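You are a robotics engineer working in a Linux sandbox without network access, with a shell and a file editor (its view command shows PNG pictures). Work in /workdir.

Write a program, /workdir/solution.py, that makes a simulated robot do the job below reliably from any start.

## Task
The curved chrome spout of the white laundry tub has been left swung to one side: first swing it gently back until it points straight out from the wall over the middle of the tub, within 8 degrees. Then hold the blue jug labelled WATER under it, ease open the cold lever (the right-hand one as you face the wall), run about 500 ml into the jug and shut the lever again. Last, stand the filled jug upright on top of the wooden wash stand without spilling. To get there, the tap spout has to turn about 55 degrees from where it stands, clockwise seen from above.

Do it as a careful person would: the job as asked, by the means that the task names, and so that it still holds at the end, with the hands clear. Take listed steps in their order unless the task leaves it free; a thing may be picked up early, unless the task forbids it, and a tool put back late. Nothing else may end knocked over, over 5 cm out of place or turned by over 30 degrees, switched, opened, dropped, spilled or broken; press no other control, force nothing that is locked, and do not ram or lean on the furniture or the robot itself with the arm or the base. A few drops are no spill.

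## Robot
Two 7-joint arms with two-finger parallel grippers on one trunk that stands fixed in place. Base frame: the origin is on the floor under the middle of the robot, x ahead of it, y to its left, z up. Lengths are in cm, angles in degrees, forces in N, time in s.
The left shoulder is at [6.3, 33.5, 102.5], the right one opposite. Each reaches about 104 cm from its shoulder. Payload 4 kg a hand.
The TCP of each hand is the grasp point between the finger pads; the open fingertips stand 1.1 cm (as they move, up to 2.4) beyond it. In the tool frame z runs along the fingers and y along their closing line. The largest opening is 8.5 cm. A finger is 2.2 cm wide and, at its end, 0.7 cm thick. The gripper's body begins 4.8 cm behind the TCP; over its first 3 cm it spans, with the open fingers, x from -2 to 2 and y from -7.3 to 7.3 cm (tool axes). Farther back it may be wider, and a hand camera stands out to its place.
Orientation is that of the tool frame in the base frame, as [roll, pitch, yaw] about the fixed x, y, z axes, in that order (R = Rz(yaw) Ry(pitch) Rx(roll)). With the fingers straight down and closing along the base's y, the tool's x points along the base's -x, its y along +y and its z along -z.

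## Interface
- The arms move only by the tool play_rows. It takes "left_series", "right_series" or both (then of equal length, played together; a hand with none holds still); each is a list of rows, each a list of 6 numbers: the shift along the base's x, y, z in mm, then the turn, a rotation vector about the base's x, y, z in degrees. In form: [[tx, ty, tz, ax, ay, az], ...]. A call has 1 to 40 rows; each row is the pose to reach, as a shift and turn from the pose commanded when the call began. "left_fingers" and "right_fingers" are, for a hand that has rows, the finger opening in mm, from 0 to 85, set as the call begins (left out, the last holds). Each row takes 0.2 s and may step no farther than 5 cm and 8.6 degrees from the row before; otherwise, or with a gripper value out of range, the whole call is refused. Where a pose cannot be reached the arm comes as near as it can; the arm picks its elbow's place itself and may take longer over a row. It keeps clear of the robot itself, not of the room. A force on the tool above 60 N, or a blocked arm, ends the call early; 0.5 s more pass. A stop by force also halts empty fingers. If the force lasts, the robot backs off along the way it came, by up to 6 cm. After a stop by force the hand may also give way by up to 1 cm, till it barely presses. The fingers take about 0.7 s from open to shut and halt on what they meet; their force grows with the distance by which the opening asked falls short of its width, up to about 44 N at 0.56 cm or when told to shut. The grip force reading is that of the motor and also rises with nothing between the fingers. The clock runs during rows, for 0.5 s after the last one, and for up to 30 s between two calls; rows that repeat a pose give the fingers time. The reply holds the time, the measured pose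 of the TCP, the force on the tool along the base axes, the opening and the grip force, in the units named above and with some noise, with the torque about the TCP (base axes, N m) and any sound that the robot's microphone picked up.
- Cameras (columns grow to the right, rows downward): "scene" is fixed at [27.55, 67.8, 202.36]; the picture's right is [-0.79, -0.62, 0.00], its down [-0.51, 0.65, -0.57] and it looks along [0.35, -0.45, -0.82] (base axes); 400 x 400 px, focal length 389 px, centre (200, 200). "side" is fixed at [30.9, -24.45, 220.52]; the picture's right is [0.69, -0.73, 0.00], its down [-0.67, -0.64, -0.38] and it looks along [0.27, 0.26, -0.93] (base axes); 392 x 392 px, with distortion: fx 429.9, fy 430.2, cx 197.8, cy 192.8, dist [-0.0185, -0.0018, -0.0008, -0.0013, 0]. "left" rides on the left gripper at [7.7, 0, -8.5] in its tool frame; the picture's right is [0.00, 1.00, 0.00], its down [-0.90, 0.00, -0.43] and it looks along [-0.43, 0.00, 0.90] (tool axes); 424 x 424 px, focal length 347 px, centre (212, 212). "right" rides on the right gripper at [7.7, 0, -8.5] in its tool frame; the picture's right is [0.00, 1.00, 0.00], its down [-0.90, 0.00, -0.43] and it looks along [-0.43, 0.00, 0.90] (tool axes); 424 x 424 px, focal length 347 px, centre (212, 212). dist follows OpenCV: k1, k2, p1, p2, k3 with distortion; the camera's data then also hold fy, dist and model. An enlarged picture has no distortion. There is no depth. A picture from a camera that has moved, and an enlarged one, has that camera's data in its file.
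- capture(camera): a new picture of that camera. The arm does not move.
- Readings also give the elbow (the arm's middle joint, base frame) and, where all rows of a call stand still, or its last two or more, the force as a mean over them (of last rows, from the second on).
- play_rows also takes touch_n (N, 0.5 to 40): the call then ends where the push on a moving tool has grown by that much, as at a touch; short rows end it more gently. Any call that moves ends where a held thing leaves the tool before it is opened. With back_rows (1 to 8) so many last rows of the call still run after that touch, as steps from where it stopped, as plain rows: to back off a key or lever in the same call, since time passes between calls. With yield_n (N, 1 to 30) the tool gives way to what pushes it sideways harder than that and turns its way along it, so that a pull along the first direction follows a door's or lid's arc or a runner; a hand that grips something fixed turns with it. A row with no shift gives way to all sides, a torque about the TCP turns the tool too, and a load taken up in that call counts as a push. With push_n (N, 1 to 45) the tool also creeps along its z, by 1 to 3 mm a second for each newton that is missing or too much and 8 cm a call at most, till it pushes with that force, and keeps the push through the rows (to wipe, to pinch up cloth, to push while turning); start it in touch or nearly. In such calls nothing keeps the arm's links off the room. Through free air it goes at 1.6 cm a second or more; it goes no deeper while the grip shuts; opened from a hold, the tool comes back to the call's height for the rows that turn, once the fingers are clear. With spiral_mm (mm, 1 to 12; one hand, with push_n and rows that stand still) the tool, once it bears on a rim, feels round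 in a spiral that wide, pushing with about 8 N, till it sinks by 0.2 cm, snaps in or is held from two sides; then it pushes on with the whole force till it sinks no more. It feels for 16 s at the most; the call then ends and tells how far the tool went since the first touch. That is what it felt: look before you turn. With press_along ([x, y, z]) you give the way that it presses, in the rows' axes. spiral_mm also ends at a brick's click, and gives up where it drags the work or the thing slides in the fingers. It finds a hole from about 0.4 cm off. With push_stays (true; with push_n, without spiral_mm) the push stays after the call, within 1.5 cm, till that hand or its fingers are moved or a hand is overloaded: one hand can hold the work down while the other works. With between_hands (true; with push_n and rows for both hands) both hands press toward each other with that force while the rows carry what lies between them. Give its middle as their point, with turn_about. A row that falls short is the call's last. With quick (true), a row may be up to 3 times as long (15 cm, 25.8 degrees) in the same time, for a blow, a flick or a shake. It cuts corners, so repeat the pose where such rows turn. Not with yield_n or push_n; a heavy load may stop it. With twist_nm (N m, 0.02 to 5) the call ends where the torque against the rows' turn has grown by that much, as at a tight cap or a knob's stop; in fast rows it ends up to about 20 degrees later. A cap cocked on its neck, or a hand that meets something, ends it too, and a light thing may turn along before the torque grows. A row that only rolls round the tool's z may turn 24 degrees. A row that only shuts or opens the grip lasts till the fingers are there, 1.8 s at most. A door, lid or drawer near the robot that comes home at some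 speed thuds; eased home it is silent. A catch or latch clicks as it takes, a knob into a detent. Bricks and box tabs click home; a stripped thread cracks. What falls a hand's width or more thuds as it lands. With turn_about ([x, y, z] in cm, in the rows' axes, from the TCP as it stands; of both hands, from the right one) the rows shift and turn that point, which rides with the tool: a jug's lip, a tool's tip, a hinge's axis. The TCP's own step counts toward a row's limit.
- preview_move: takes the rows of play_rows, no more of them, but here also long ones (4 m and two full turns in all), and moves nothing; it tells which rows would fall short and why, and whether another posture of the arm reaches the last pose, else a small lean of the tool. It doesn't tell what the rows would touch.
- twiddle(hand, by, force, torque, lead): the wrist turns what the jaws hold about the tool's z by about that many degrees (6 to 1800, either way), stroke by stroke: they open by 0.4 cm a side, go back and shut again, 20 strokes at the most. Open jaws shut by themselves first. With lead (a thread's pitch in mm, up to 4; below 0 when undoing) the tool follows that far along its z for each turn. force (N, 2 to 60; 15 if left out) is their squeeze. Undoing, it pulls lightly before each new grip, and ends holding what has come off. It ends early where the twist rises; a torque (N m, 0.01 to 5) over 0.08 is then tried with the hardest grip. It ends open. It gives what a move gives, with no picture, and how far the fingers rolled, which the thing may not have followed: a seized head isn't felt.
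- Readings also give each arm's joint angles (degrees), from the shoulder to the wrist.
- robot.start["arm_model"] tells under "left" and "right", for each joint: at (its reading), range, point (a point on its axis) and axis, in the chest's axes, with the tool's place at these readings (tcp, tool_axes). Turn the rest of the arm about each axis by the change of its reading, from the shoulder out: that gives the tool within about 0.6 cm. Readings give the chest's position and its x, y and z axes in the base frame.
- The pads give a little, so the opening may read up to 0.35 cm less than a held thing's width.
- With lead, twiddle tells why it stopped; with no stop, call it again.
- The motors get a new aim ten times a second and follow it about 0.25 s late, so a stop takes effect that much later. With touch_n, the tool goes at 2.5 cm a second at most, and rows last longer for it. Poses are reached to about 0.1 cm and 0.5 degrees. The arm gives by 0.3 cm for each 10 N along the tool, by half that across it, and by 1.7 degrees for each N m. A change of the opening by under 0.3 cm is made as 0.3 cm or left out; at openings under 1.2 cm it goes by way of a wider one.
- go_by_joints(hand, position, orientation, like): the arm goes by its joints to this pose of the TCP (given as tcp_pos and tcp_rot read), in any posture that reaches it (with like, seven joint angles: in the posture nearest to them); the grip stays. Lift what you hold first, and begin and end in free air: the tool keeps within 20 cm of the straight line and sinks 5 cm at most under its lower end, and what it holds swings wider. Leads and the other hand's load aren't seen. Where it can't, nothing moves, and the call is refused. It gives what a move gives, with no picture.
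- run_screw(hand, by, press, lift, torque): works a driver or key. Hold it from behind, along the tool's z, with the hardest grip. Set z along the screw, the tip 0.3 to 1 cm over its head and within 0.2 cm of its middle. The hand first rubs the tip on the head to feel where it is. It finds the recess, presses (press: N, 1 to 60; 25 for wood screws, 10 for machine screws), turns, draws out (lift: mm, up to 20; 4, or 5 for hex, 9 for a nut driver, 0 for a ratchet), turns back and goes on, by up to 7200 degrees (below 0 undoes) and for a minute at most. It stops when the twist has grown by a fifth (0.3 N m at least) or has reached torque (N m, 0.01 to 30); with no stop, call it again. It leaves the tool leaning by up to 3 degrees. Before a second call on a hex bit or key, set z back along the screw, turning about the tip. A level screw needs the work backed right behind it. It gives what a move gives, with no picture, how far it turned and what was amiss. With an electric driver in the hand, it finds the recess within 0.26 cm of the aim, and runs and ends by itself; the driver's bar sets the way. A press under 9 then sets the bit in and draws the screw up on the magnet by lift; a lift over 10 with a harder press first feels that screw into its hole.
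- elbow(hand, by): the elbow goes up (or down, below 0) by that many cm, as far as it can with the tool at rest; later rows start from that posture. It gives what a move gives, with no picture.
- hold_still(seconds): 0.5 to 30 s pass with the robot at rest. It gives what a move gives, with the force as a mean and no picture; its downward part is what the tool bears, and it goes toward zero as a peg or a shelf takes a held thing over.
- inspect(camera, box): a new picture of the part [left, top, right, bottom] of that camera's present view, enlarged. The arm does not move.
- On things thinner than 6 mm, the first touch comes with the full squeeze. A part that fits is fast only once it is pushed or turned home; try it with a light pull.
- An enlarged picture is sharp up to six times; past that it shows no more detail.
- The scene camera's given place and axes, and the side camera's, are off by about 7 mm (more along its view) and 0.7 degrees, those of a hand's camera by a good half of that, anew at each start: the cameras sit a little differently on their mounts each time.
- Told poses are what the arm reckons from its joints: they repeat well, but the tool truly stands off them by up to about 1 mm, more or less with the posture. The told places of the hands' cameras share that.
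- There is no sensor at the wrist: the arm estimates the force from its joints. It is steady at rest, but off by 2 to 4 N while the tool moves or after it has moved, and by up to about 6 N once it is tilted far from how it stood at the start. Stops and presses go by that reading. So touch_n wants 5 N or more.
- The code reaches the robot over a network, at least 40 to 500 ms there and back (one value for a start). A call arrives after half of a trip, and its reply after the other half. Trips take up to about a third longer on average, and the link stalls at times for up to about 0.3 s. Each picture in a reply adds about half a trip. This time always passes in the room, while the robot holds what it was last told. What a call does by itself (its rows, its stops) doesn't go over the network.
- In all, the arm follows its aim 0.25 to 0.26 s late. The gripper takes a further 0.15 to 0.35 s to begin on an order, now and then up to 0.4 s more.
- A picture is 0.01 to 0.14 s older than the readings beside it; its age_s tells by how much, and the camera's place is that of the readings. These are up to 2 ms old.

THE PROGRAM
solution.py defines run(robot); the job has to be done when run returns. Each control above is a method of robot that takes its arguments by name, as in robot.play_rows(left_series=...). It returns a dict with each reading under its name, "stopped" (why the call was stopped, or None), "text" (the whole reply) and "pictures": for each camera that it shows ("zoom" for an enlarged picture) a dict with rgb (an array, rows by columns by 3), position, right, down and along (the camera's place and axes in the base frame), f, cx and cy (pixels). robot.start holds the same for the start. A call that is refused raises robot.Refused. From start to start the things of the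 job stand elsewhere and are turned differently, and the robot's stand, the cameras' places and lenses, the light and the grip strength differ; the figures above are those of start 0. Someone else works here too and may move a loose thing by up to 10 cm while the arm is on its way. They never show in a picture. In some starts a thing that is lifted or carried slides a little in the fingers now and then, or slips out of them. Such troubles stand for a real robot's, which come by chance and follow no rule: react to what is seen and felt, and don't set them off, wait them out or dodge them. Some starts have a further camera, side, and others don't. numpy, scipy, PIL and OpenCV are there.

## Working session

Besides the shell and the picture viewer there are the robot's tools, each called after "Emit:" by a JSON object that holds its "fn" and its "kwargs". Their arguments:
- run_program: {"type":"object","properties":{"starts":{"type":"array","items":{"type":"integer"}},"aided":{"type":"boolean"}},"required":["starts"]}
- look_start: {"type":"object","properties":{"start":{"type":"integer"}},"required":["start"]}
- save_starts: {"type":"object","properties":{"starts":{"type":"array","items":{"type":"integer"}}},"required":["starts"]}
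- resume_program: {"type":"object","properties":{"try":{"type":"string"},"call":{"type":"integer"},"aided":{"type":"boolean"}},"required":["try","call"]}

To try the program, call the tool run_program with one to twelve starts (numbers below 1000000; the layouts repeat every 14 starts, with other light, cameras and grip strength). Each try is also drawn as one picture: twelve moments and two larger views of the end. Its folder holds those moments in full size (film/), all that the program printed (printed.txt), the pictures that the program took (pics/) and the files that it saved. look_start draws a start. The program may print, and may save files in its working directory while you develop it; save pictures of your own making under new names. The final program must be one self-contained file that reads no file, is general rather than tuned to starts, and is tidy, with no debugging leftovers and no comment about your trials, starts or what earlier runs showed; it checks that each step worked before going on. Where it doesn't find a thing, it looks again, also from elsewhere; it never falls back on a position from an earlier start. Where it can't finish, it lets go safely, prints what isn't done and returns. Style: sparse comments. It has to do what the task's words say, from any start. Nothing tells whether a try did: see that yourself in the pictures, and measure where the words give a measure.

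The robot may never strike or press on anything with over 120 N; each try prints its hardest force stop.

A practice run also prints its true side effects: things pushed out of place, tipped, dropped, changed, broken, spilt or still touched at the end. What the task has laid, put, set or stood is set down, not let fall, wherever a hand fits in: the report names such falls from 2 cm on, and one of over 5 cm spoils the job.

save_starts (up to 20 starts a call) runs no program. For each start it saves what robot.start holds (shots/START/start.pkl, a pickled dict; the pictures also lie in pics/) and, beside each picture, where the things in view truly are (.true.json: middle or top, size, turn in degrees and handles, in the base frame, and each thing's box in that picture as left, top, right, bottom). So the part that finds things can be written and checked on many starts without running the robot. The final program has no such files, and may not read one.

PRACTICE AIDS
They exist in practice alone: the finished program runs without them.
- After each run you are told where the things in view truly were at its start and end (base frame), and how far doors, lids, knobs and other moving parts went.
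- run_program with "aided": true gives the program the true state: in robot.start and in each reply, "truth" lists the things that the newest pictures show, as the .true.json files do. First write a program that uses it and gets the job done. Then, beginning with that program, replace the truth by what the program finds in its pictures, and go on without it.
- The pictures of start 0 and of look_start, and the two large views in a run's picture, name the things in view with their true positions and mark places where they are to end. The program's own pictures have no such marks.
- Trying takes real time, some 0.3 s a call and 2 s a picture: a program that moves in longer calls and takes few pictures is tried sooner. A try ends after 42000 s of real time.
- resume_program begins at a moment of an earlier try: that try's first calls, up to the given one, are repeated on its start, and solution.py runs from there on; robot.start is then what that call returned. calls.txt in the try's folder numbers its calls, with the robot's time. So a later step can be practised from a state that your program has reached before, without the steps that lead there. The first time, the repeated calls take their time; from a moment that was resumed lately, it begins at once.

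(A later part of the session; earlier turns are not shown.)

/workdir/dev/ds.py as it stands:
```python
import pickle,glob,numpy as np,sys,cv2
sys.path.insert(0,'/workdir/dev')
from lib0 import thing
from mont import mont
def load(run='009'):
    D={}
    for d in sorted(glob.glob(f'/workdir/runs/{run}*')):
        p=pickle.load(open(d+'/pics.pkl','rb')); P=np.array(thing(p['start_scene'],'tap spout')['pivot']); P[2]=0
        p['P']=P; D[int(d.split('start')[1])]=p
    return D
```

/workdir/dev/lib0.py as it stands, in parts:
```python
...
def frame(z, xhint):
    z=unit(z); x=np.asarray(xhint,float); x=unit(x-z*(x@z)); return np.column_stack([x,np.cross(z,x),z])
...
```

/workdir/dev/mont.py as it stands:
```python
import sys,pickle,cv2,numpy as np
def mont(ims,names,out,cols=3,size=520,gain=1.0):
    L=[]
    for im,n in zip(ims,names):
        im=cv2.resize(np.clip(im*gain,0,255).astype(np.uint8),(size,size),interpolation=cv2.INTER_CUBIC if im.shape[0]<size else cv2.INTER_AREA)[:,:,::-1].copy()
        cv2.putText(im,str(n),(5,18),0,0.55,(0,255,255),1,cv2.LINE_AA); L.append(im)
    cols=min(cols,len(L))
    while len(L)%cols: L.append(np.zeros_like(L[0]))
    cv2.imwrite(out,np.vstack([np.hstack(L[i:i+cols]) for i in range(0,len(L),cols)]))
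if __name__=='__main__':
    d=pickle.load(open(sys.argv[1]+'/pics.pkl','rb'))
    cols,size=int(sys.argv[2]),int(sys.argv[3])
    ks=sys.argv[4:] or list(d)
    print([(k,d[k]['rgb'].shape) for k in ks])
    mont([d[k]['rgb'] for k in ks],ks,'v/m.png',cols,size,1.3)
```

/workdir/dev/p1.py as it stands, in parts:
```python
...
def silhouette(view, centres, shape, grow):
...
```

View /workdir/v/m.png

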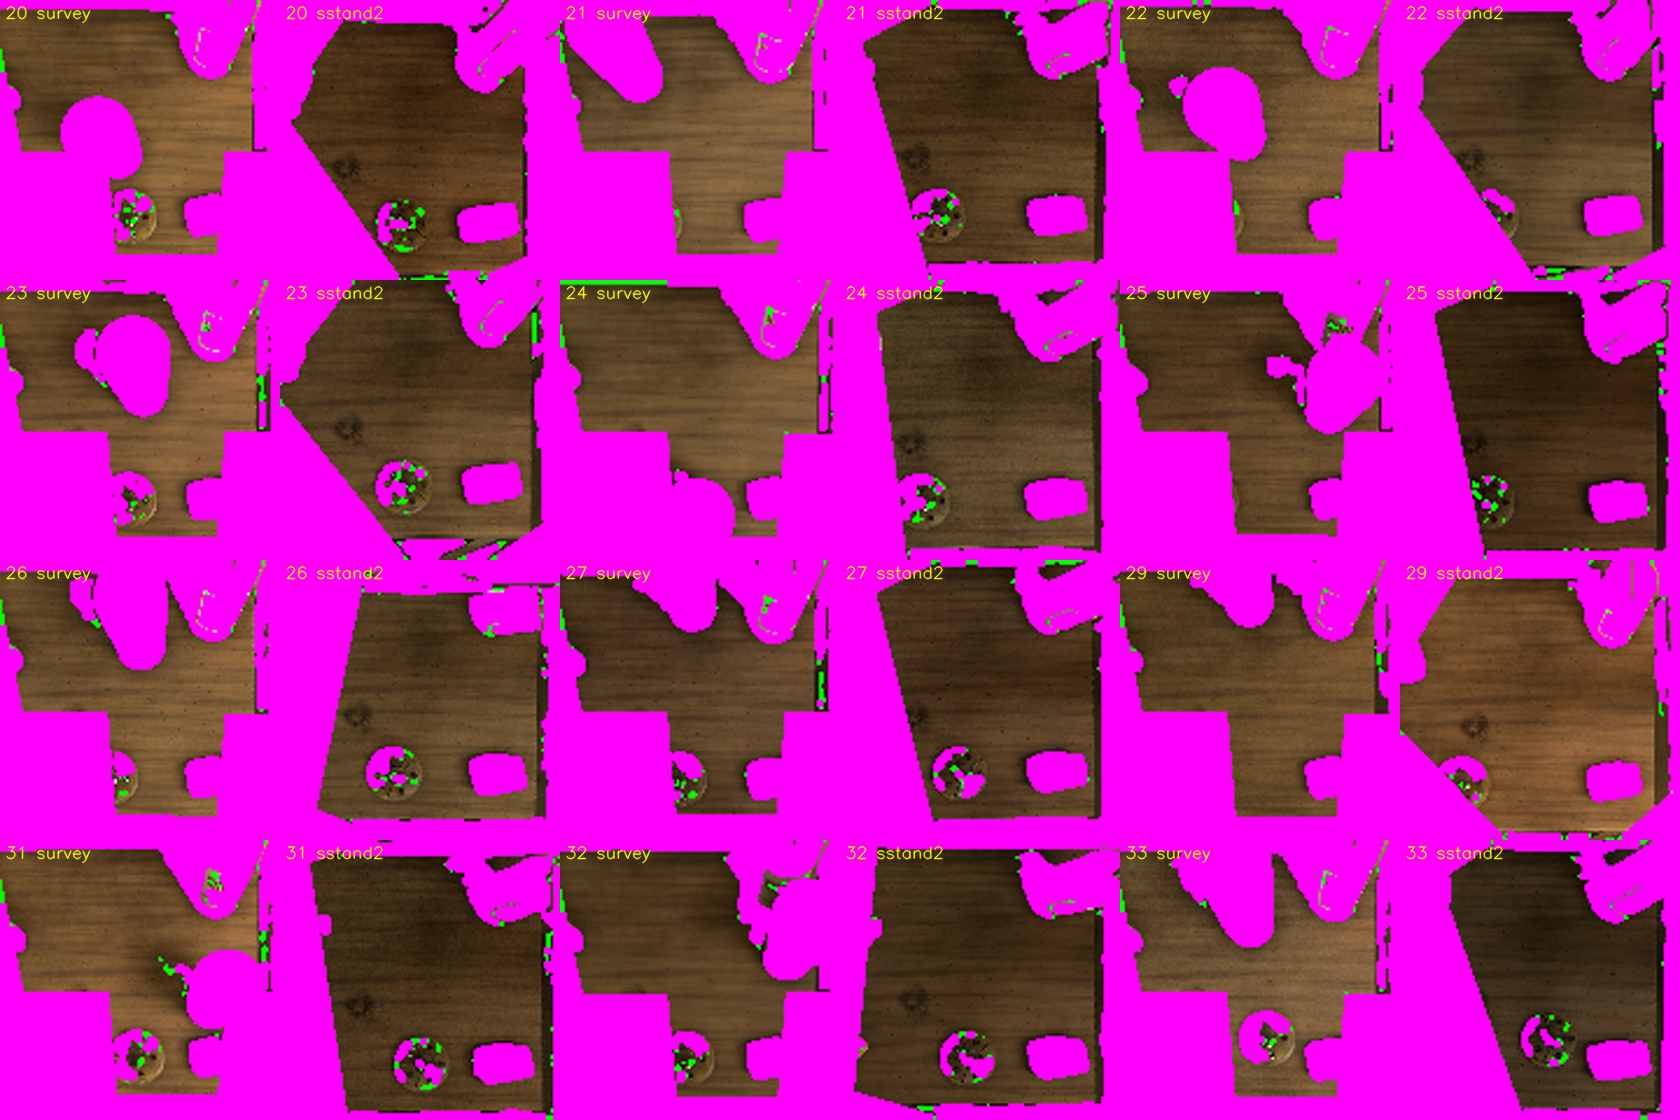

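```bash
cd /workdir; cat > dev/main.py <<'E'
"""Swing the tub's spout straight, run 500 ml into the blue jug and stand it on the wash stand.

Lengths are in cm, angles in degrees. A pose is (position, rotation matrix) in the tub's frame:
its origin is on the floor under the tap, x points to the wall, y to the left and z up.
"""
import cv2
import numpy as np
from scipy import ndimage
from scipy.spatial.transform import Rotation

WANTED_ML = 500
SPOUT_SWING = 55
LEVER_OPEN = 30

# Dimensions of the fittings.
WALL_X = 4.8
TUB_FRONT, TUB_BACK, TUB_HALF_WIDTH, TUB_TOP = -55, 5.0, 28, 86
SPOUT_REACH, SPOUT_BEND_Z, SPOUT_END_Z = 19, 116, 107
LEVER_HUB = np.array([0, -6.39, 91])
LEVER_CAP = np.array([0, -7.3, 91])
STAND_TOP = 90
STAND_MIDDLE = np.array([-22, 54])
WALL_FITTINGS = [([-8.5, 49, 127.5], [9, 200, 200]), ([-8, 25, 133], [9, 200, 200])]
PUMP_HEAD = np.array([[-8.5, -2, 107], [2, 2, 112.5]])
JUG = (5.05, 5.5, 14)  # radius at the foot, radius at the top, height
BOTTLE = (4.85, 4.85, 15)
JUG_WALL = 0.25

# The hand and wrist as balls in the tool frame: x, y, z, radius.
HAND = np.array([(x, s * y, z, r) for s in (-1, 1) for x, y, z, r in [
    (0, 2, 1, 1.5), (0, 3.2, -2.5, 1.8), (0, 4.6, -6, 2.3), (0, 0, -9, 4.5), (0, 0, -14, 5),
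    (7.7, 0, -9.5, 2.6), (5.5, 2.5, -15, 3), (0, 0, -20, 5), (0, 0, -26, 5.5), (0, 0, -31, 6)]])
SHOULDER = np.array([6.3, 33.5, 0])
WRIST_BACK, WRIST_REACH = 31, (30, 70.5)
ELBOW_UP = [0, -20, 0, 110, 0, 45, 0]

# Weights of log red, green and blue.
GREY, WHITE, BLUE, ORANGE = (0.33, 0.33, 0.33), (0, 0, 1), (-1, 0, 1), (1, -1, 0)
UP = np.array([0, 0, 1.0])
CARRY_HEIGHT = 4.8


class Trouble(Exception):
    """A step did not work."""


# ---------------------------------------------------------------- geometry

def unit(v):
    return v / np.linalg.norm(v, axis=-1, keepdims=True)


def spin(axis, angle):
    return Rotation.from_euler(axis, angle, degrees=True).as_matrix()


def grid(*ranges):
    return np.stack(np.meshgrid(*ranges, indexing="ij"), -1).reshape(-1, len(ranges))


def heading(yaw, dip=0):
    yaw, dip = np.radians([yaw, dip])
    return np.array([np.cos(yaw) * np.cos(dip), np.sin(yaw) * np.cos(dip), -np.sin(dip)])


def axes(fingers, camera_side):
    closing = unit(np.cross(fingers, camera_side))
    return np.column_stack([np.cross(closing, fingers), closing, fingers])


def pointing(yaw, dip):
    return axes(heading(yaw, dip), heading(yaw, dip - 90))


def backed(pose, by, shift=0):
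    return pose[0] - by * pose[1][:, 2] + shift, pose[1]


def raised(pose, by):
    return pose[0] + by * UP, pose[1]


def between(start, path, step, turn):
    poses = []
    for (p, P), (q, Q) in zip([start] + path, path):
        twist = Rotation.from_matrix(Q @ P.T).as_rotvec()
        rows = max(np.linalg.norm(q - p) / step, np.degrees(np.linalg.norm(twist)) / turn)
        for t in np.linspace(0, 1, max(1, int(np.ceil(rows - 0.01))) + 1)[1:]:
            poses.append((p + t * (q - p), Rotation.from_rotvec(t * twist).as_matrix() @ P))
    return poses


def spout_pose(angle):
    return backed(((SPOUT_END_Z + 4.5) * UP - SPOUT_REACH * heading(angle), pointing(10 + 0.3 * angle, 22)), 0.5)


def spout_lookout(angle):
    return backed(spout_pose(angle), 15, 6 * UP)


def hand_clearance(poses, bottle):
    balls = np.array([p + HAND[:, :3] @ R.T for p, R in poses])
    boxes = list(WALL_FITTINGS)
    gaps = [WALL_X - balls[..., 0]]
    if bottle is not None:
        boxes.append(PUMP_HEAD + np.r_[bottle, 0])
        beside = np.linalg.norm(balls[..., :2] - bottle, axis=-1) - BOTTLE[0]
        gaps.append(np.hypot(np.maximum(beside, 0), np.maximum(balls[..., 2] - PUMP_HEAD[0, 2], 0)))
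    gaps += [np.linalg.norm(balls - np.clip(balls, low, high), axis=-1) for low, high in boxes]
    return (np.min(gaps, axis=0) - HAND[:, 3]).min()


# ---------------------------------------------------------------- seeing

class View:
    """A picture with its camera placed in the tub's frame."""

    def __init__(self, picture, site, mount_error=(0, 0, 0)):
        self.axes = np.array([picture["right"], picture["down"], picture["along"]]) @ site.axes
        self.origin = (picture["position"] - site.origin) @ site.axes + mount_error @ self.axes
        self.focal = np.array([picture["f"], picture.get("fy", picture["f"])])
        self.centre = np.array([picture["cx"], picture["cy"]]) - 0.5
        self.barrel = picture["dist"][0] if "dist" in picture else 0
        self.log = np.log(cv2.GaussianBlur(np.float32(picture["rgb"]), (0, 0), 0.8) + 8)

    def hide_open_fingers(self):
        row, column = np.indices(self.log.shape[:2])
        low = row - self.centre[1] > 0.11 * self.focal[1]
        self.log[low & (abs(column - self.centre[0]) > 0.25 * self.focal[0])] = np.nan
        return self

    def tint(self, weights):
        return self.log @ np.float32(weights)

    def project(self, points):
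        local = (points - self.origin) @ self.axes.T
        flat = local[..., :2] / np.maximum(local[..., 2:], 1e-3)
        bend = 1 + self.barrel * np.minimum((flat ** 2).sum(-1, keepdims=True), 2)
        return self.centre + self.focal * flat * bend

    def scale(self, point):
        return self.focal[0] / np.linalg.norm(point - self.origin)

    def sample(self, image, points):
        pixel = self.project(points)
        return ndimage.map_coordinates(image, [pixel[..., 1], pixel[..., 0]], order=1, cval=np.nan)

    def fit(self, image, outline, ranges, gap, contrast, rounds=3):
        """The parameters at which the image drops most across outline(parameters, grow), and how well."""
        def score(tried, gap):
            drop = self.sample(image, outline(tried, -gap)) - self.sample(image, outline(tried, gap))
            return np.nan_to_num(np.tanh(drop / contrast)).mean(-1)

        tried = grid(*ranges)
        around = grid(*[np.arange(-3, 4) * (r[1] - r[0]) for r in ranges])
        for k in range(rounds + 1):
            scores = score(tried, gap / 1.6 ** k)
            best = tried[scores.argmax()]
            tried = best + around / 2 ** (k + 1)
        return best, score(best[None], gap / 2)[0]


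def find_mount_error(view, pose, opening):
    """How far a hand's camera sits off its told place, from the outline of the open pads."""
    def outline(errors, grow):
        edge = [(x, 1 + grow) for x in np.linspace(-0.7, 0.7, 10)]
        edge += [(-0.95 - grow, z) for z in np.linspace(-2.4, 0.6, 14)]
        pads = np.array([(x, side * opening / 2, z) for x, z in edge for side in (-1, 1)])
        return pose[0] + pads @ pose[1].T - (errors @ view.axes)[:, None]

    return view.fit(view.tint(GREY), outline, [np.arange(-0.8, 0.9, 0.2)] * 3, 0.9, 1.5, rounds=4)


def find_tub(view):
    """x, y and yaw of the tub's frame, from a view in the base frame."""
    def outline(tried, grow):
        rim = [(x, side * (TUB_HALF_WIDTH + grow), TUB_TOP)
               for x in np.linspace(TUB_FRONT + 3, TUB_BACK - 2, 24) for side in (-1, 1)]
        rim += [(x, y, TUB_TOP)
                for y in np.linspace(-1, 1, 24) * (TUB_HALF_WIDTH - 2) for x in (TUB_BACK + grow, TUB_FRONT - grow)]
        return np.array(rim) @ spin("z", -tried[:, 2:]) + (tried * [1, 1, 0])[:, None]

    ranges = [np.arange(60, 115, 3.0), np.arange(-45, 25, 3.0), np.arange(-20, 21, 5.0)]
    place, quality = view.fit(view.tint(WHITE), outline, ranges, 3, 0.5, rounds=5)
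    return place if quality > 0.15 else None


def find_spout(view):
    """The spout's angle, from the lengthwise streaks of its chrome."""
    bend = np.radians(np.linspace(60, 180, 30))
    reach = SPOUT_REACH * np.r_[(1 - np.cos(bend)) / 2, np.ones(13)]
    height = np.r_[SPOUT_BEND_Z + SPOUT_REACH / 2 * np.sin(bend), np.linspace(SPOUT_BEND_Z, SPOUT_END_Z, 14)[1:]]
    angles = np.arange(-85, 85.1, 0.5)
    line = np.c_[-reach, 0 * reach, height] @ spin("z", -angles[:, None])
    across = unit(np.cross(np.gradient(line, axis=1), line - view.origin))
    tube = line[:, :, None] + across[:, :, None] * np.linspace(-1.35, 1.35, 16)[:, None]
    strip = view.sample(view.tint(GREY), tube)
    streaks = np.nan_to_num(np.tanh(2 * abs(np.diff(strip[:, 1:] + strip[:, :-1])))).mean((1, 2))
    quality = streaks.max() - np.median(streaks)
    return angles[streaks.argmax()] if quality > 0.12 else None


def find_cap(view):
    """The blue cap on the cold lever's hub."""
    blue, scale = view.tint(BLUE), view.scale(LEVER_CAP)
    near = np.linalg.norm(np.indices(blue.shape)[::-1].T - view.project(LEVER_CAP), axis=-1).T < 3 * scale
    if not near.any():
        return None
    plain, peak = np.percentile(blue[near], [50, 99.5])
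    count, _, blobs, _ = cv2.connectedComponentsWithStats(np.uint8(near & (blue > (plain + peak) / 2)))
    if count < 2 or peak - plain < 0.6:
        return None
    blob = blobs[1 + blobs[1:, 4].argmax()]
    if not 0.4 < blob[4] / scale ** 2 < 1.8:
        return None
    ray = np.r_[(blob[:2] + (blob[2:4] - 1) / 2 - view.centre) / view.focal, 1] @ view.axes
    return view.origin + ray * (LEVER_CAP[2] - view.origin[2]) / ray[2]


def fit_upright(view, image, shape, contrast):
    """Where a round thing stands upright on the wash stand, by its silhouette."""
    foot, top, height = shape
    side = np.linspace(0.05, 0.95, 10)

    def outline(centres, grow):
        away = centres - view.origin[:2]
        at_camera = foot + (top - foot) * (view.origin[2] - STAND_TOP) / height
        near = np.arccos(at_camera / np.maximum(np.linalg.norm(away, axis=1, keepdims=True), at_camera))
        far = np.pi - near
        angle = np.arctan2(away[:, 1:], away[:, :1]) + np.hstack(
            [far * np.linspace(-1, 1, 30), far + 0 * side, -far + 0 * side, np.pi + near * np.linspace(-1, 1, 10)])
        level = np.r_[np.ones(30), side, side, np.zeros(10)] + 0 * angle
        radius = foot + (top - foot) * level + grow
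        return np.stack([centres[:, :1] + radius * np.cos(angle), centres[:, 1:] + radius * np.sin(angle),
                         STAND_TOP + level * height + grow * (level - 0.5)], -1)

    return view.fit(image, outline, [np.arange(-50, 3, 1.0), np.arange(33, 95, 1.0)], 1.2, contrast)


def find_jug(view):
    centre, quality = fit_upright(view, view.tint(BLUE), JUG, 0.8)
    return centre if quality > 0.35 else None


def find_bottle(view):
    orange = view.tint(ORANGE)
    centre, quality = fit_upright(view, np.maximum(orange, np.median(orange) + 0.1), BOTTLE, 0.3)
    return centre if quality > 0.25 else None


def find_rim(view, pose):
    """The middle of the jug's rim while its wall is between the fingers."""
    ahead = np.arctan2(pose[1][1, 2], pose[1][0, 2])
    arc = ahead + np.radians(np.linspace(-110, 5, 40))
    ring = np.c_[np.cos(arc), np.sin(arc), 0 * arc]
    ranges = [v + np.arange(-2.7, 2.8, 0.3) for v in pose[0] - JUG[1] * pose[1][:, 1]]
    centre, quality = view.fit(view.tint(BLUE), lambda c, grow: c[:, None] + (JUG[1] + grow) * ring, ranges, 0.35, 0.7)
    return centre if quality > 0.3 else None


def find_water(view, centre):
    """The ml in the standing jug, from the water line on its far wall."""
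    def inside(level):
        return JUG[0] - JUG_WALL + (JUG[1] - JUG[0]) * level / JUG[2]

    def outline(level, grow):
        return np.r_[centre, STAND_TOP] + inside(level)[:, None] * ring + (level + grow)[:, None] * UP

    away = centre - view.origin[:2]
    arc = np.arctan2(away[1], away[0]) + np.linspace(-1, 1, 60)
    ring = np.c_[np.cos(arc), np.sin(arc), 0 * arc]
    (level,), quality = view.fit(-view.tint(BLUE), outline, [np.arange(1.5, 12.5, 0.1)], 0.6, 1, rounds=1)
    return np.pi * inside(level / 2) ** 2 * (level - JUG_WALL) if quality > 0.08 else None


def find_free_spot(view):
    """Bare wood near the middle of the wash stand."""
    xs, ys = np.arange(-50, 5, 0.5), np.arange(33, 80, 0.5)
    points = grid(xs, ys, [STAND_TOP]).reshape(len(xs), len(ys), 3)
    colour = np.stack([view.sample(view.tint(t), points) for t in (ORANGE, (0, 1, -1), GREY)], -1)
    seen = ~np.isnan(colour[..., 0])
    if seen.mean() < 0.3:
        return None
    odd = ndimage.gaussian_filter(np.nan_to_num(colour - np.median(colour[seen], axis=0)), (1, 1, 0))
    taken = ndimage.binary_opening(~seen | (np.linalg.norm(odd / [0.11, 0.22, 0.7], axis=-1) > 1), np.ones((2, 2)))
    room = 0.5 * ndimage.distance_transform_edt(np.pad(~taken, 1))[1:-1, 1:-1]
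    merit = np.minimum(room, 14) - 0.2 * np.linalg.norm(points[..., :2] - STAND_MIDDLE, axis=-1)
    best = np.unravel_index(merit.argmax(), merit.shape)
    return points[best][:2] if room[best] > JUG[1] + 4 else None


# ---------------------------------------------------------------- moving

class Site:
    """The tub's frame within the base frame."""

    def __init__(self):
        self.origin, self.axes = np.zeros(3), np.eye(3)

    def to_base(self, pose):
        return self.origin + self.axes @ pose[0], self.axes @ pose[1]

    def from_base(self, pose):
        return (pose[0] - self.origin) @ self.axes, self.axes.T @ pose[1]


class Arm:
    def __init__(self, robot, name, site):
        self.robot, self.name, self.site = robot, name, site
        self.reply = robot.start
        self.aim = self.measured()
        self.mount_error = np.zeros(3)

    def measured(self):
        return np.array(self.reply[self.name + "_tcp_pos"]), spin("xyz", self.reply[self.name + "_tcp_rot"])

    @property
    def pose(self):
        return self.site.from_base(self.aim)

    @property
    def opening(self):
        return self.reply[self.name + "_opening"]

    def unfold(self, pose):
        p, R = self.site.to_base(pose)
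        angles = Rotation.from_matrix(R).as_euler("xyz", degrees=True)
        self.reply = self.robot.go_by_joints(hand=self.name, position=p.tolist(), orientation=angles.tolist(),
                                             like=ELBOW_UP)
        self.aim = self.measured() if self.reply["stopped"] else (p, R)
        if self.reply["stopped"]:
            raise Trouble(self.reply["stopped"])

    def move(self, *path, step=3.5, turn=6, fingers=None, touch=None):
        """Goes through the poses. With touch, tells whether it ended on something."""
        poses = between(self.aim, [self.site.to_base(pose) for pose in path], step, turn)
        for first in range(0, len(poses), 40):
            part, (p, P) = poses[first:first + 40], self.aim
            order = {self.name + "_series": [
                np.r_[10 * (q - p), Rotation.from_matrix(Q @ P.T).as_rotvec(degrees=True)].tolist() for q, Q in part]}
            if fingers is not None:
                order[self.name + "_fingers"] = fingers
            if touch:
                order["touch_n"] = touch
            self.reply = self.robot.play_rows(**order)
            cause = self.reply["stopped"] or ("out of reach" in self.reply["text"] and "a pose is out of reach")
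            self.aim = self.measured() if cause else part[-1]
            if touch and self.reply["stopped"]:
                return True
            if cause:
                raise Trouble(cause)
        return False

    def grip(self, fingers):
        self.move(self.pose, fingers=fingers)
        return self.opening

    def look(self):
        return View(self.robot.capture(camera=self.name)["pictures"][self.name], self.site, self.mount_error)

    def look_closely(self, point, radius):
        view = self.look()
        size = np.array(view.log.shape[1::-1])
        half = int(min(radius * view.scale(point), size.min() / 2))
        middle = np.clip(view.project(point), half, size - half).astype(int)
        reply = self.robot.inspect(camera=self.name, box=np.r_[middle - half, middle + half].tolist())
        return View(reply["pictures"]["zoom"], self.site, self.mount_error)

    def calibrate(self):
        """Wants the open fingers in front of the white tub."""
        error, quality = find_mount_error(self.look(), self.site.from_base(self.measured()), self.opening)
        if quality > 0.4:
            self.mount_error += error


# ---------------------------------------------------------------- the job

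class Job:
    SURVEYS = [(np.array([-36, 52, 128]), pointing(0, 45)), (np.array([-44, 66, 128]), pointing(10, 50)),
               (np.array([-44, 44, 128]), pointing(0, 55))]
    FILL_YAW = -50

    def __init__(self, robot):
        self.robot, self.site = robot, Site()
        self.left, self.right = Arm(robot, "left", self.site), Arm(robot, "right", self.site)
        self.outlet = self.hub = self.bottle = self.taken_from = None
        self.dip = None
        self.hold = None  # the middle of the jug's rim in the left tool frame, while it is held
        self.lever = None  # the lever's angle, while the right hand is at it
        self.running = False

    def locate_tub(self):
        self.left.unfold((np.array([45, 38, 124]), pointing(5, 40)))
        self.right.unfold((np.array([45, -22, 124]), pointing(10, 40)))
        for y, z, yaw in ((-22, 124, 10), (-30, 134, -10), (-15, 134, 20)):
            self.right.move((np.array([45, y, z]), pointing(yaw, 40)), fingers=85)
            self.right.calibrate()
            place = find_tub(self.right.look().hide_open_fingers())
            if place is not None:
                self.site.origin, self.site.axes = place * [1, 1, 0], spin("z", place[2])
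                return
        raise Trouble("the tub was not found")

    def see_spout(self, expected):
        for side in (expected, expected / 2 + 15, 0, -40):
            self.right.move(spout_lookout(side), fingers=85)
            angle = find_spout(self.right.look().hide_open_fingers())
            if angle is not None and abs(angle - side) > 12:
                self.right.move(*[spout_lookout(a) for a in np.linspace(side, angle, 4)])
                angle = find_spout(self.right.look().hide_open_fingers())
            if angle is not None:
                return angle
        raise Trouble("the spout was not found")

    def swing_spout(self):
        angle = self.see_spout(SPOUT_SWING)
        for _ in range(3):
            self.right.move(backed(spout_pose(angle), 8), fingers=60)
            try:
                if not self.right.move(spout_pose(angle), step=1, touch=12):
                    self.right.grip(29)  # loose round the tube, so that it can turn between the pads
                    self.right.move(*[spout_pose(a) for a in np.linspace(angle, -np.sign(angle), 30)])
            finally:
                self.right.grip(60)
                self.right.move(backed(self.right.pose, 8), step=2)
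            angle = self.see_spout(0)
            if abs(angle) <= 4:
                self.outlet = -SPOUT_REACH * heading(angle)
                return
        raise Trouble(f"the spout still stands at {angle:.0f} degrees")

    def lever_pose(self, angle):
        rod = spin("y", -angle) @ unit(np.array([0, -1, 8]))
        return backed((self.hub + 7 * rod, axes(heading(47, 8), rod)), 0.5)

    def lever_standoff(self):
        return backed(self.lever_pose(0), 20, np.array([-4, -4, 8]))

    def locate_lever(self):
        self.hub = LEVER_HUB
        self.right.move(self.lever_standoff(), fingers=85)
        for back, shift in ((8, (0, 0, 0)), (11, (1, -2, -1)), (14, (0, 0, 2))):
            self.right.move(backed(self.lever_pose(0), back, np.array(shift)), step=2.5)
            cap = find_cap(self.right.look_closely(LEVER_CAP, 5))
            if cap is not None:
                self.hub = LEVER_HUB + cap - LEVER_CAP
                return
        raise Trouble("the cold lever was not found")

    def room_views(self):
        for camera in ("scene", "side"):
            if camera in self.robot.start["pictures"]:
                yield View(self.robot.capture(camera=camera)["pictures"][camera], self.site)

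    def survey(self):
        def views():
            for pose in self.SURVEYS:
                self.left.move(pose, fingers=85)
                yield self.left.look()
            yield from self.room_views()

        jug = self.bottle = None
        for view in views():
            jug = find_jug(view) if jug is None else jug
            self.bottle = find_bottle(view) if self.bottle is None else self.bottle
            if jug is not None and self.bottle is not None:
                break
        if jug is None:
            raise Trouble("no jug stands on the wash stand")
        return jug

    def reaches(self, pose):
        shoulder = self.robot.start["chest position"] + SHOULDER @ self.robot.start["chest axes"]
        wrist = self.site.to_base(backed(pose, WRIST_BACK))[0]
        return WRIST_REACH[0] < np.linalg.norm(wrist - shoulder) < WRIST_REACH[1]

    @staticmethod
    def pinch_pose(jug, yaw, dip):
        """The fingers astride the right-hand side of the rim, as deep as their links allow."""
        depth = np.interp(dip, [45, 60], [0.7, 2])
        return np.r_[jug, STAND_TOP + JUG[2] - depth] + 5.15 * heading(yaw - 90), pointing(yaw, dip)

    def choose_pinch(self, jug, dips):
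        def merit(yaw, dip):
            pinch = self.pinch_pose(jug, yaw, dip)
            way = between(self.SURVEYS[0], [raised(pinch, 6), pinch], 3, 10)
            if not all(map(self.reaches, way)):
                return -np.inf
            return min(hand_clearance(way, self.bottle), 2.5) - (60 - dip) / 20 - abs(yaw) / 100

        best = max(((yaw, dip) for yaw in range(-60, 31, 10) for dip in dips), key=lambda c: merit(*c))
        if merit(*best) < -0.5:
            raise Trouble("there is no room for the hand at the jug")
        return best

    def carry_pose(self, place, height, yaw):
        turned = pointing(yaw, self.dip)
        return np.r_[place, STAND_TOP + JUG[2] + height] - turned @ self.hold, turned

    def lane(self):
        """The x at which the jug passes the bottle between stand and tub."""
        return -24 if self.bottle is None else min(-24, self.bottle[0] - 20)

    def held_rim(self):
        return self.left.pose[0] + self.left.pose[1] @ self.hold

    def check_hold(self):
        pose = self.left.pose
        rim = find_rim(self.left.look(), pose) if self.left.opening > 0.1 else None
        self.hold = None if rim is None else (rim - pose[0]) @ pose[1]
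        return rim is not None

    def leave_jug(self):
        self.hold = None
        self.left.grip(40)
        self.left.move(raised(self.left.pose, max(0, STAND_TOP + JUG[2] + 5 - self.left.pose[0][2])), step=1.2)

    def lower_jug(self):
        height = self.held_rim()[2] - JUG[2] - STAND_TOP
        landed = self.left.move(raised(self.left.pose, -height - 1.5), step=0.2, touch=9)
        self.leave_jug()
        return landed

    def pick_jug(self, jug):
        yaw, self.dip = self.choose_pinch(jug, (60, 55, 50, 45))
        self.left.move(raised(self.pinch_pose(jug, yaw, self.dip), 6), step=3, fingers=32)
        seen = find_jug(self.left.look())
        if seen is None or np.linalg.norm(seen - jug) > 1.5:
            return False
        pinch = self.pinch_pose(seen, yaw, self.dip)
        blocked = self.left.move(raised(pinch, 5), pinch, step=1, touch=8)
        rim = None if blocked else find_rim(self.left.look(), pinch)
        if rim is None or np.linalg.norm(rim[:2] - seen) > 1.2 or not 0.2 < self.left.grip(0) < 1.3:
            self.leave_jug()
            return False
        self.taken_from = seen
        self.hold = firm = (np.r_[seen, STAND_TOP + JUG[2]] - pinch[0]) @ pinch[1]
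        away = np.array([np.sign(self.lane() - seen[0]), 0])
        if self.bottle is not None and np.linalg.norm(seen - self.bottle) < 18:
            away = unit(unit(seen - self.bottle) - [1.2, 0])
        if self.carry(self.carry_pose(seen, 2.5, yaw), self.carry_pose(seen + 3 * away, CARRY_HEIGHT, yaw), step=0.8):
            if np.linalg.norm(self.hold - firm) < 1.2:
                return True
            self.carry(self.carry_pose(seen + 3 * away, 2.5, yaw))
        if self.hold is not None:
            self.lower_jug()
        return False

    def carry(self, *path, step=1.5):
        """Moves the jug and tells whether it is still in the hand."""
        try:
            self.left.move(*path, step=step, turn=3)
        except Trouble:
            if self.check_hold():
                raise
        if not self.check_hold():
            self.leave_jug()
        return self.hold is not None

    def fill_pose(self):
        """The stream falls into the jug ahead of the knuckles, and the camera stays beside the spout."""
        aside = 6.3 * heading(self.FILL_YAW - 90) - 1.2 * heading(self.FILL_YAW)
        return self.outlet + aside + (SPOUT_END_Z - 11) * UP, pointing(self.FILL_YAW, self.dip)

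    def tub_entry(self):
        p, R = self.fill_pose()
        over_tub = self.carry_pose([self.lane(), 12], CARRY_HEIGHT, self.FILL_YAW)
        return [over_tub, (np.r_[over_tub[0][:2], p[2]], R)]

    def fetch_jug(self):
        self.left.move((np.array([-38, 8, 126]), pointing(-15, 40)), fingers=85)
        self.left.calibrate()
        for _ in range(10):
            if not self.pick_jug(self.survey()):
                continue
            p, R = self.left.pose
            in_lane = p + [self.lane() - self.held_rim()[0], 0, 0], R
            if self.carry(in_lane, *self.tub_entry(), self.fill_pose(), step=2):
                off = (self.outlet - self.held_rim()) * [1, 1, 0]
                if np.linalg.norm(off) < 3 or self.carry(backed(self.left.pose, 0, off / 2)):
                    return
        raise Trouble("the jug could not be held")

    def weigh(self, seconds):
        """The time, and the left hand's load in grams."""
        self.left.reply = reply = self.robot.hold_still(seconds=seconds)
        return np.array([reply["time"], -reply["left_mean force"][2] / 0.00981])

    def take_lever(self, angle, fingers):
        self.right.move(backed(self.lever_pose(angle), 8), fingers=fingers)
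        self.lever = angle
        if not self.right.move(self.lever_pose(angle), step=1, touch=12) and 0.9 < self.right.grip(0) < 1.7:
            return True
        self.leave_lever()
        return False

    def turn_lever(self, to, wait=0):
        rows = int(np.ceil(abs(to - self.lever) / 2.5))
        angles = [self.lever] * round(wait / 0.2) + list(np.linspace(self.lever, to, rows + 1)[1:])
        self.right.move(*map(self.lever_pose, angles))
        self.lever = to
        return self.right.reply["time"]

    def leave_lever(self):
        self.right.grip(40)
        self.right.move(backed(self.right.pose, 8), step=1.5)
        self.lever = None

    def shut_tap(self):
        """Presses the lever home until the jug stops gaining weight."""
        for press in (7, 10, 13, None):
            if self.lever is not None:
                self.leave_lever()
            gains = np.diff([self.weigh(2.5) for _ in range(4)], axis=0)
            flow = np.median(gains[:, 1] / gains[:, 0])
            if flow < 0.7 and not self.running:
                return
            self.running = True
            if press and self.take_lever(LEVER_OPEN / 2 if not 0.7 <= flow < 5 else 0, 60):
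                self.turn_lever(-press)
                self.running = False
        raise Trouble("the tap still runs")

    def draw_water(self, ml):
        """Gives the ml run. The weight reading jumps when the other arm moves, so its slope times the flow."""
        closing = 0.2 * (LEVER_OPEN + 5) / 2.5 + 0.5
        dry = self.weigh(1)[1]
        self.running = True
        opened = self.turn_lever(LEVER_OPEN)
        weights = [self.weigh(1) for _ in range(3)]
        while True:
            weights.append(self.weigh(1))
            gains = np.diff(weights, axis=0)
            flows = np.maximum(gains[:, 1] / gains[:, 0], 0.1)
            flow = np.median(flows[flows > np.percentile(flows, 75) / 2])
            spent = weights[-1][0] - opened
            wait = ml / flow - spent - closing
            if self.left.opening < 0.1 or spent > 90 or (spent > 10 and weights[-1][1] - dry < 20):
                wait = 0
            if wait < 2.5:
                break
        shut = self.turn_lever(-5, max(wait, 0))
        self.running = False
        return flow * (shut - opened)

    def fill_jug(self):
        filled = 0
        for _ in range(3):
            if not self.take_lever(0, 35):
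                self.locate_lever()
                continue
            filled += self.draw_water(WANTED_ML - filled)
            self.shut_tap()
            if not self.check_hold():
                raise Trouble("the jug slipped out of the hand")
            if filled > 0.85 * WANTED_ML:
                self.right.move(self.lever_standoff(), step=2.5, fingers=85)
                return
        raise Trouble(f"only {filled:.0f} ml ran into the jug")

    def return_jug(self):
        if self.held_rim()[1] < TUB_HALF_WIDTH and not self.carry(*self.tub_entry()[::-1]):
            raise Trouble("the jug slipped out of the hand")
        spot = next((s for s in map(find_free_spot, self.room_views()) if s is not None), self.taken_from)
        yaw, _ = self.choose_pinch(spot, [self.dip])
        if self.carry(self.carry_pose([self.lane(), spot[1]], CARRY_HEIGHT, yaw),
                      self.carry_pose(spot, CARRY_HEIGHT, yaw), self.carry_pose(spot, 3, yaw)):
            self.lower_jug()
        return spot

    def stand_jug(self):
        spot = self.return_jug()
        self.left.move((np.r_[spot - [12, 0], 118], pointing(0, 38)), step=2.5, fingers=85)
        view = self.left.look()
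        jug = find_jug(view)
        if jug is None:
            jug, view = self.survey(), self.left.look()
        self.left.move(self.SURVEYS[0])
        ml = find_water(view, jug)
        print("The jug stands on the wash stand;",
              "its water line was not seen." if ml is None else f"its water line shows about {ml:.0f} ml.")

    def let_go(self):
        def free_right():
            if self.running or self.lever is not None:
                self.shut_tap()

        def free_left():
            if self.hold is not None:
                self.return_jug()
                self.left.move(self.SURVEYS[0])

        for action in (free_right, free_left):
            try:
                action()
            except (Trouble, self.robot.Refused) as trouble:
                print(f"While letting go: {trouble}")


def run(robot):
    job = Job(robot)
    steps = [("swing the spout straight", [job.locate_tub, job.swing_spout]),
             ("run the water into the jug", [job.locate_lever, job.fetch_jug, job.fill_jug]),
             ("stand the filled jug on the wash stand", [job.stand_jug])]
    for done, (_, actions) in enumerate(steps):
        try:
            for action in actions:
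                action()
        except (Trouble, robot.Refused) as trouble:
            job.let_go()
            print(f"Stopped: {trouble}. Not done: {'; '.join(name for name, _ in steps[done:])}.")
            return
E
cat > dev/tail.py <<'E'


# ---- development logging
import pickle as _pk, sys as _sys, traceback as _tb
_LOG = []; _PICS = []
def _say(*a): _LOG.append(' '.join(str(x) for x in a))
def _r(x):
    if x is None: return None
    if isinstance(x, tuple): return tuple(_r(a) for a in x)
    try: return np.round(np.asarray(x, float), 2).tolist()
    except Exception: return type(x).__name__
class _Spy:
    def __init__(s, r): s._r = r; s.start = r.start; s.Refused = r.Refused
    def __getattr__(s, n):
        f = getattr(s._r, n)
        def g(**k):
            try: r = f(**k)
            except Exception as e: _say('  !!', n, e); raise
            if n in ('capture', 'inspect'):
                for c, p in r['pictures'].items(): _PICS.append(dict(p, cam=k['camera'], truth=r.get('truth'))); _say('  pic', len(_PICS) - 1, k['camera'], c)
            elif n == 'hold_still': _say('  hold', r['time'], round(-r['left_mean force'][2] / .00981), r['left_opening'])
            else:
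                h = k.get('hand') or ('left' if 'left_series' in k else 'right')
                ex = [l for l in r['text'].split('\n') if not l.startswith(('left_', 'right_', 'chest', 'time')) and 'joints allow' not in l]
                _say('  ', h[0], r['time'], np.round(r[h + '_tcp_pos'], 1).tolist(), 'F', r[h + '_force'], 'o', r[h + '_opening'], r[h + '_grasp_force'], 'J', [round(a) for a in r[h + '_joint angles']], r['stopped'] or '', ex or '')
            return r
        return g
def _wrap(owner, n, enter=False):
    f = owner[n] if isinstance(owner, dict) else getattr(owner, n)
    def g(*a, **k):
        if enter: _say('>>', n)
        x = f(*a, **k)
        if x is not None or not enter: _say(n, '->', _r(x))
        if n == 'check_hold': _say('   hold', _r(a[0].hold))
        return x
    if isinstance(owner, dict): owner[n] = g
    else: setattr(owner, n, g)
for _n in [n for n in globals() if n.startswith('find_')]: _wrap(globals(), _n)
_wrap(View, 'fit')
for _n in 'swing_spout locate_lever fetch_jug pick_jug fill_jug draw_water shut_tap stand_jug lower_jug leave_jug let_go'.split(): _wrap(Job, _n, True)
for _n in 'choose_pinch check_hold'.split(): _wrap(Job, _n)
_run = run
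def run(robot):
    try: _run(_Spy(robot))
    except Exception: _say(_tb.format_exc()); raise
    finally:
        open('log.txt', 'w').write('\n'.join(_LOG) + '\n'); _pk.dump(_PICS, open('pics.pkl', 'wb'))
E
cat > dev/t10.py <<'E'
from ds import *
import main as M, time
np.set_printoptions(suppress=True,linewidth=200,precision=2)
D=load(); Q=[]
f0=M.View.fit
def f(*a,**k):
    x=f0(*a,**k); Q.append(round(float(x[1]),2)); return x
M.View.fit=f
for s,p in D.items():
    S=M.Site(); Q.clear(); t=time.time()
    tub=M.find_tub(M.View(p['r0'],S).hide_open_fingers()); M.find_tub(M.View(p['l0'],S).hide_open_fingers()); S.origin=p['P']
    V=lambda k:M.View(p[k],S)
    j=M.find_jug(V('end'))
    o=[tub-p['P'],M.find_spout(V('B').hide_open_fingers()),M.find_cap(V('Lz')),M.find_jug(V('survey')),M.find_jug(V('hover')),M.find_jug(V('sstand2')),M.find_bottle(V('survey')),M.find_bottle(V('s0')),M.find_rim(V('full'),S.from_base(p['full']['tcp'])),M.find_rim(V('survey'),S.from_base(p['survey']['tcp'])),M.find_water(V('end'),j),M.find_free_spot(V('sstand2'))]
    print(s,*o,'\n     ',Q,round(time.time()-t,1))
    class R: start={'chest position':[0,0,102.5],'chest axes':np.eye(3).tolist(),**{h+k:[0,0,0] for h in('left','right') for k in('_tcp_pos','_tcp_rot')}}
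    J=M.Job(R); J.site.origin=p['P']; J.bottle=o[6]; t=time.time(); c=J.choose_pinch(o[3],(60,55,50,45)); pp=J.pinch_pose(o[3],*c)
    print('      pinch',c,M.hand_clearance(M.between(J.SURVEYS[0],[M.raised(pp,6),pp],3,10),J.bottle).round(1),round(time.time()-t,2))
E
python dev/t10.py
```

```text
20 [ 0.27 -0.28 -0.31] 54.5 [-0.12 -7.47 91.  ] [-25.25  62.62] [-25.62  62.25] None [-3.88 42.5 ] [-7.12 44.75] [-20.51   0.39  97.21] [-33.7   59.09 124.49] 476.22904253587205 [-23.   54.5] 
      [0.35, 0.18, 0.79, 0.84, 0.66, 0.26, 0.45, 0.67, 0.49, 0.37, 0.13] 0.7
      pinch (0, 60) 14.0 0.02
21 [ 0.52  0.47 -0.31] 50.5 [-0.01 -6.51 91.  ] [-8.88 71.  ] [-8.5  70.88] None [-4.88 42.75] [-3.88 41.75] [-20.88   0.82  97.17] [-32.54  59.94 130.94] 499.8878569120358 [-22.  54.] 
      [0.29, 0.14, 0.7, 0.81, 0.58, 0.25, 0.43, 0.41, 0.56, 0.34, 0.11] 0.6
      pinch (0, 55) 2.8 0.02
22 [0.39 0.75 0.62] 52.5 [ 0.47 -6.5  91.  ] [-21.  62.] [-28.   57.5] None [-3.62 41.38] [-4.12 43.  ] [-21.19  -0.39  98.4 ] [-32.59  58.72 126.94] 599.4387706428025 [-22.  54.] 
      [0.34, 0.15, 0.75, 0.85, 0.42, 0.21, 0.43, 0.41, 0.6, 0.37, 0.11] 0.7
      pinch (0, 60) 10.3 0.02
23 [0.14 0.56 0.47] 52.5 [ 0.01 -6.76 91.  ] [-16.    57.12] [-17.    64.12] None [-4.5  41.88] [-1.   42.88] [-20.79   0.36  97.21] [-33.02  54.34 127.07] 603.453518076349 [-19.   53.5] 
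      [0.29, 0.18, 0.78, 0.85, 0.61, 0.21, 0.43, 0.42, 0.59, 0.33, 0.2] 0.9
      pinch (0, 60) 4.6 0.02
24 [-0.23  0.62  0.47] 53.0 [ 0.19 -6.79 91.  ] [-40.88  56.62] [-40.62  56.5 ] None [-3.5  41.38] [-4.25 43.  ] [-20.92  -0.01  98.27] None 583.4049857281592 [-22.  54.] 
      [0.26, 0.16, 0.66, 0.71, 0.65, 0.2, 0.41, 0.53, 0.59, 0.21, 0.12] 0.7
      pinch (0, 60) 25.5 0.02
25 [ 0.21 -0.47 -0.31] 55.0 [ 0.23 -7.4  91.  ] [-19.75  43.12] [-19.75  42.88] None [-4.12 41.25] [-4.25 42.25] [-21.45   0.16  97.2 ] None 488.0471814980429 [-22.  54.] 
      [0.32, 0.18, 0.77, 0.81, 0.68, 0.15, 0.38, 0.46, 0.61, 0.18, 0.13] 0.7
      pinch (0, 60) 3.0 0.02
26 [-0.54 -0.19 -0.62] 55.5 [ 0.04 -7.42 91.  ] [-10.5   57.62] [-10.38  57.25] None [-4.5 42. ] [-6.5  44.75] [-20.68  -0.12  96.88] None 563.4194197850702 [-21.  53.] 
      [0.28, 0.09, 0.76, 0.83, 0.68, 0.18, 0.45, 0.34, 0.61, 0.25, 0.16] 0.7
      pinch (-10, 60) 2.7 0.02
27 [ 0.17 -0.47 -0.94] 55.5 None [-2.38 59.38] [-1.75 59.38] None [-5.12 42.  ] [-3.   42.62] [-20.74   0.03  96.58] None None [-21.  53.] 
      [0.25, 0.12, 0.81, 0.77, 0.54, 0.18, 0.49, 0.5, 0.51, 0.17, 0.04] 0.7
      pinch (-20, 45) 0.9 0.02
29 [0.24 0.   0.31] 53.5 [ 0.45 -6.85 91.  ] [-1.   60.12] [-0.88 59.62] None [-4.25 42.12] [-5.75 42.25] [-20.6   -0.2   96.64] None 519.6724415688564 [-22.  54.] 
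      [0.29, 0.13, 0.72, 0.76, 0.63, 0.16, 0.42, 0.44, 0.6, 0.16, 0.12] 0.7Traceback (most recent call last):
  File "/workdir/dev/t10.py", line 17, in <module>
    J=M.Job(R); J.site.origin=p['P']; J.bottle=o[6]; t=time.time(); c=J.choose_pinch(o[3],(60,55,50,45)); pp=J.pinch_pose(o[3],*c)
                                                                      ~~~~~~~~~~~~~~^^^^^^^^^^^^^^^^^^^^
  File "/workdir/dev/main.py", line 493, in choose_pinch
    raise Trouble("there is no room for the hand at the jug")
main.Trouble: there is no room for the hand at the jug
```

```bash
cd /workdir; python - <<'E'
s=open('dev/main.py').read()
def rep(a,b):
    global s
    assert s.count(a)==1,(a,s.count(a)); s=s.replace(a,b)
rep("return place if quality > 0.15","return place if quality > 0.2")
rep("return centre if quality > 0.3 else","return centre if quality > 0.38 else")
rep('''    def choose_pinch(self, jug, dips):
        def merit(yaw, dip):
            pinch = self.pinch_pose(jug, yaw, dip)
            way = between(self.SURVEYS[0], [raised(pinch, 6), pinch], 3, 10)
            if not all(map(self.reaches, way)):
                return -np.inf
            return min(hand_clearance(way, self.bottle), 2.5) - (60 - dip) / 20 - abs(yaw) / 100

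        best = max(((yaw, dip) for yaw in range(-60, 31, 10) for dip in dips), key=lambda c: merit(*c))
        if merit(*best) < -0.5:
            raise Trouble("there is no room for the hand at the jug")
        return best
''','''    def choose_pinch(self, jug, dips):
        options = []
        for yaw, dip in grid(np.arange(-60, 31, 10), dips):
            pinch = self.pinch_pose(jug, yaw, dip)
            way = between(self.SURVEYS[0], [over_rim(pinch), pinch], 3, 10)
            room = hand_clearance(way, self.bottle)
            if room > 0 and all(map(self.reaches, way)):
                options.append((min(room, 2.5) + dip / 10 - abs(yaw) / 100, yaw, dip))
        if not options:
            raise Trouble("there is no room for the hand at the jug")
        return max(options)[1:]
''')
rep('''def between(''','''def over_rim(pose):
    return raised(pose, max(0, STAND_TOP + JUG[2] + 4 - pose[0][2]))


def between(''')
rep("self.left.move(raised(self.left.pose, max(0, STAND_TOP + JUG[2] + 5 - self.left.pose[0][2])), step=1.2)","self.left.move(over_rim(self.left.pose), step=1.2)")
rep("raised(self.pinch_pose(jug, yaw, self.dip), 6)","over_rim(self.pinch_pose(jug, yaw, self.dip))")
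rep("raised(pinch, 5), pinch","over_rim(pinch), pinch")
open('dev/main.py','w').write(s)
E
sed -i 's/M.raised(pp,6)/M.over_rim(pp)/' dev/t10.py; python dev/t10.py | grep pinch; cat dev/main.py dev/tail.py > solution.py
```

```text
      pinch (np.int64(0), np.int64(60)) 14.0 0.03
      pinch (np.int64(-30), np.int64(60)) 2.5 0.03
      pinch (np.int64(0), np.int64(60)) 10.3 0.02
      pinch (np.int64(0), np.int64(60)) 4.6 0.02
      pinch (np.int64(0), np.int64(60)) 25.5 0.02
      pinch (np.int64(0), np.int64(60)) 3.0 0.03
      pinch (np.int64(-10), np.int64(60)) 2.7 0.03
      pinch (np.int64(-20), np.int64(45)) 2.0 0.02
      pinch (np.int64(-20), np.int64(45)) 1.2 0.03
      pinch (np.int64(0), np.int64(60)) 10.8 0.03
      pinch (np.int64(0), np.int64(60)) 3.6 0.03
      pinch (np.int64(0), np.int64(60)) 2.6 0.03
```

Emit:
{"fn": "run_program", "kwargs": {"starts": [111,104]}}

```text
start 111: the program ran to its end; ended at 169 s after 81 calls; force stops 0; side effects: none; picture: runs/010_start111/film.png
truly, at the start (base frame, cm): tap spout middle [73.7, -21.4, 113.0], turned to 55.0 degrees (shut 0.0, open 60.0); water jug middle [76.7, 44.7, 97.0], turned -30.0 degrees; wash stand top [56.0, 38.0, 90.0], turned -90.0 degrees; wash sponge middle [39.0, 27.0, 91.8]; hand cleaner pump middle [71.1, 27.0, 110.6], slid to -0.0 (shut 0.0, open 2.2); muddy hub cover middle [39.0, 47.3, 91.6], turned -90.0 degrees
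truly, at the end (base frame, cm): tap spout middle [70.4, -15.1, 113.0], turned to 0.3 degrees (shut 0.0, open 60.0); water jug middle [57.2, 38.7, 97.0], turned -130.0 degrees; wash stand top [56.0, 38.0, 90.0], turned -90.0 degrees; cold tap middle [78.2, -21.4, 93.1], turned to 0.0 degrees (shut 0.0, open 85.0); hand cleaner pump middle [71.1, 27.0, 110.6], slid to -0.0 (shut 0.0, open 2.2); wash sponge middle [39.0, 27.0, 91.8]; hardware tin middle [76.7, 50.6, 135.0], turned -91.0 degrees; muddy hub cover middle [39.0, 47.3, 91.6], turned -90.0 degrees; safety goggles middle [78.4, 27.8, 142.7], turned 90.0 degrees; hot tap middle [78.2, -8.7, 93.1], turned to 0.0 degrees (shut 0.0, open 85.0); hardware tin middle [77.2, 62.3, 135.0], turned -93.0 degrees
truly, parts that move: tap spout turns from 0 (shut) to 60 (open) degrees: 55 at the start, 0.3 to 55 on the way, 0.3 at the end; hand cleaner pump slides from 0 (shut) to 22 (open) mm: -0 at the start, -0 to -0 on the way, -0 at the end; cold tap turns from 0 (shut) to 85 (open) degrees: -0 at the start, -0 to 30.4 on the way, 0 at the end; hot tap turns from 0 (shut) to 85 (open) degrees: 0 at the start, 0 to 0 on the way, 0 at the end
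The jug stands on the wash stand; its water line shows about 484 ml.

start 104: the program ran to its end; ended at 41 s after 16 calls; force stops 0; side effects: none; picture: runs/010_start104/film.png
truly, at the start (base frame, cm): tap spout middle [88.7, -21.4, 113.0], turned to 55.0 degrees (shut 0.0, open 60.0); water jug middle [67.5, 47.1, 97.0], turned 179.0 degrees; wash stand top [71.0, 38.0, 90.0], turned -90.0 degrees; wash sponge middle [54.0, 27.0, 91.8]
truly, at the end (base frame, cm): tap spout middle [85.4, -15.2, 113.0], turned to 1.2 degrees (shut 0.0, open 60.0); water jug middle [67.5, 47.1, 97.0], turned 179.0 degrees; wash stand top [71.0, 38.0, 90.0], turned -90.0 degrees; muddy hub cover middle [54.0, 44.6, 91.6], turned -90.0 degrees; wash sponge middle [54.0, 27.0, 91.8]; hand cleaner pump middle [86.1, 27.0, 110.6], slid to -0.0 (shut 0.0, open 2.2)
truly, parts that move: tap spout turns from 0 (shut) to 60 (open) degrees: 55 at the start, 1.2 to 55 on the way, 1.2 at the end; hand cleaner pump slides from 0 (shut) to 22 (open) mm: -0 at the start, -0 to -0 on the way, -0 at the end; cold tap turns from 0 (shut) to 85 (open) degrees: -0 at the start, -0 to -0 on the way, -0 at the end; hot tap turns from 0 (shut) to 85 (open) degrees: 0 at the start, 0 to 0 on the way, 0 at the end
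Stopped: a pose is out of reach. Not done: run the water into the jug; stand the filled jug on the wash stand.
```

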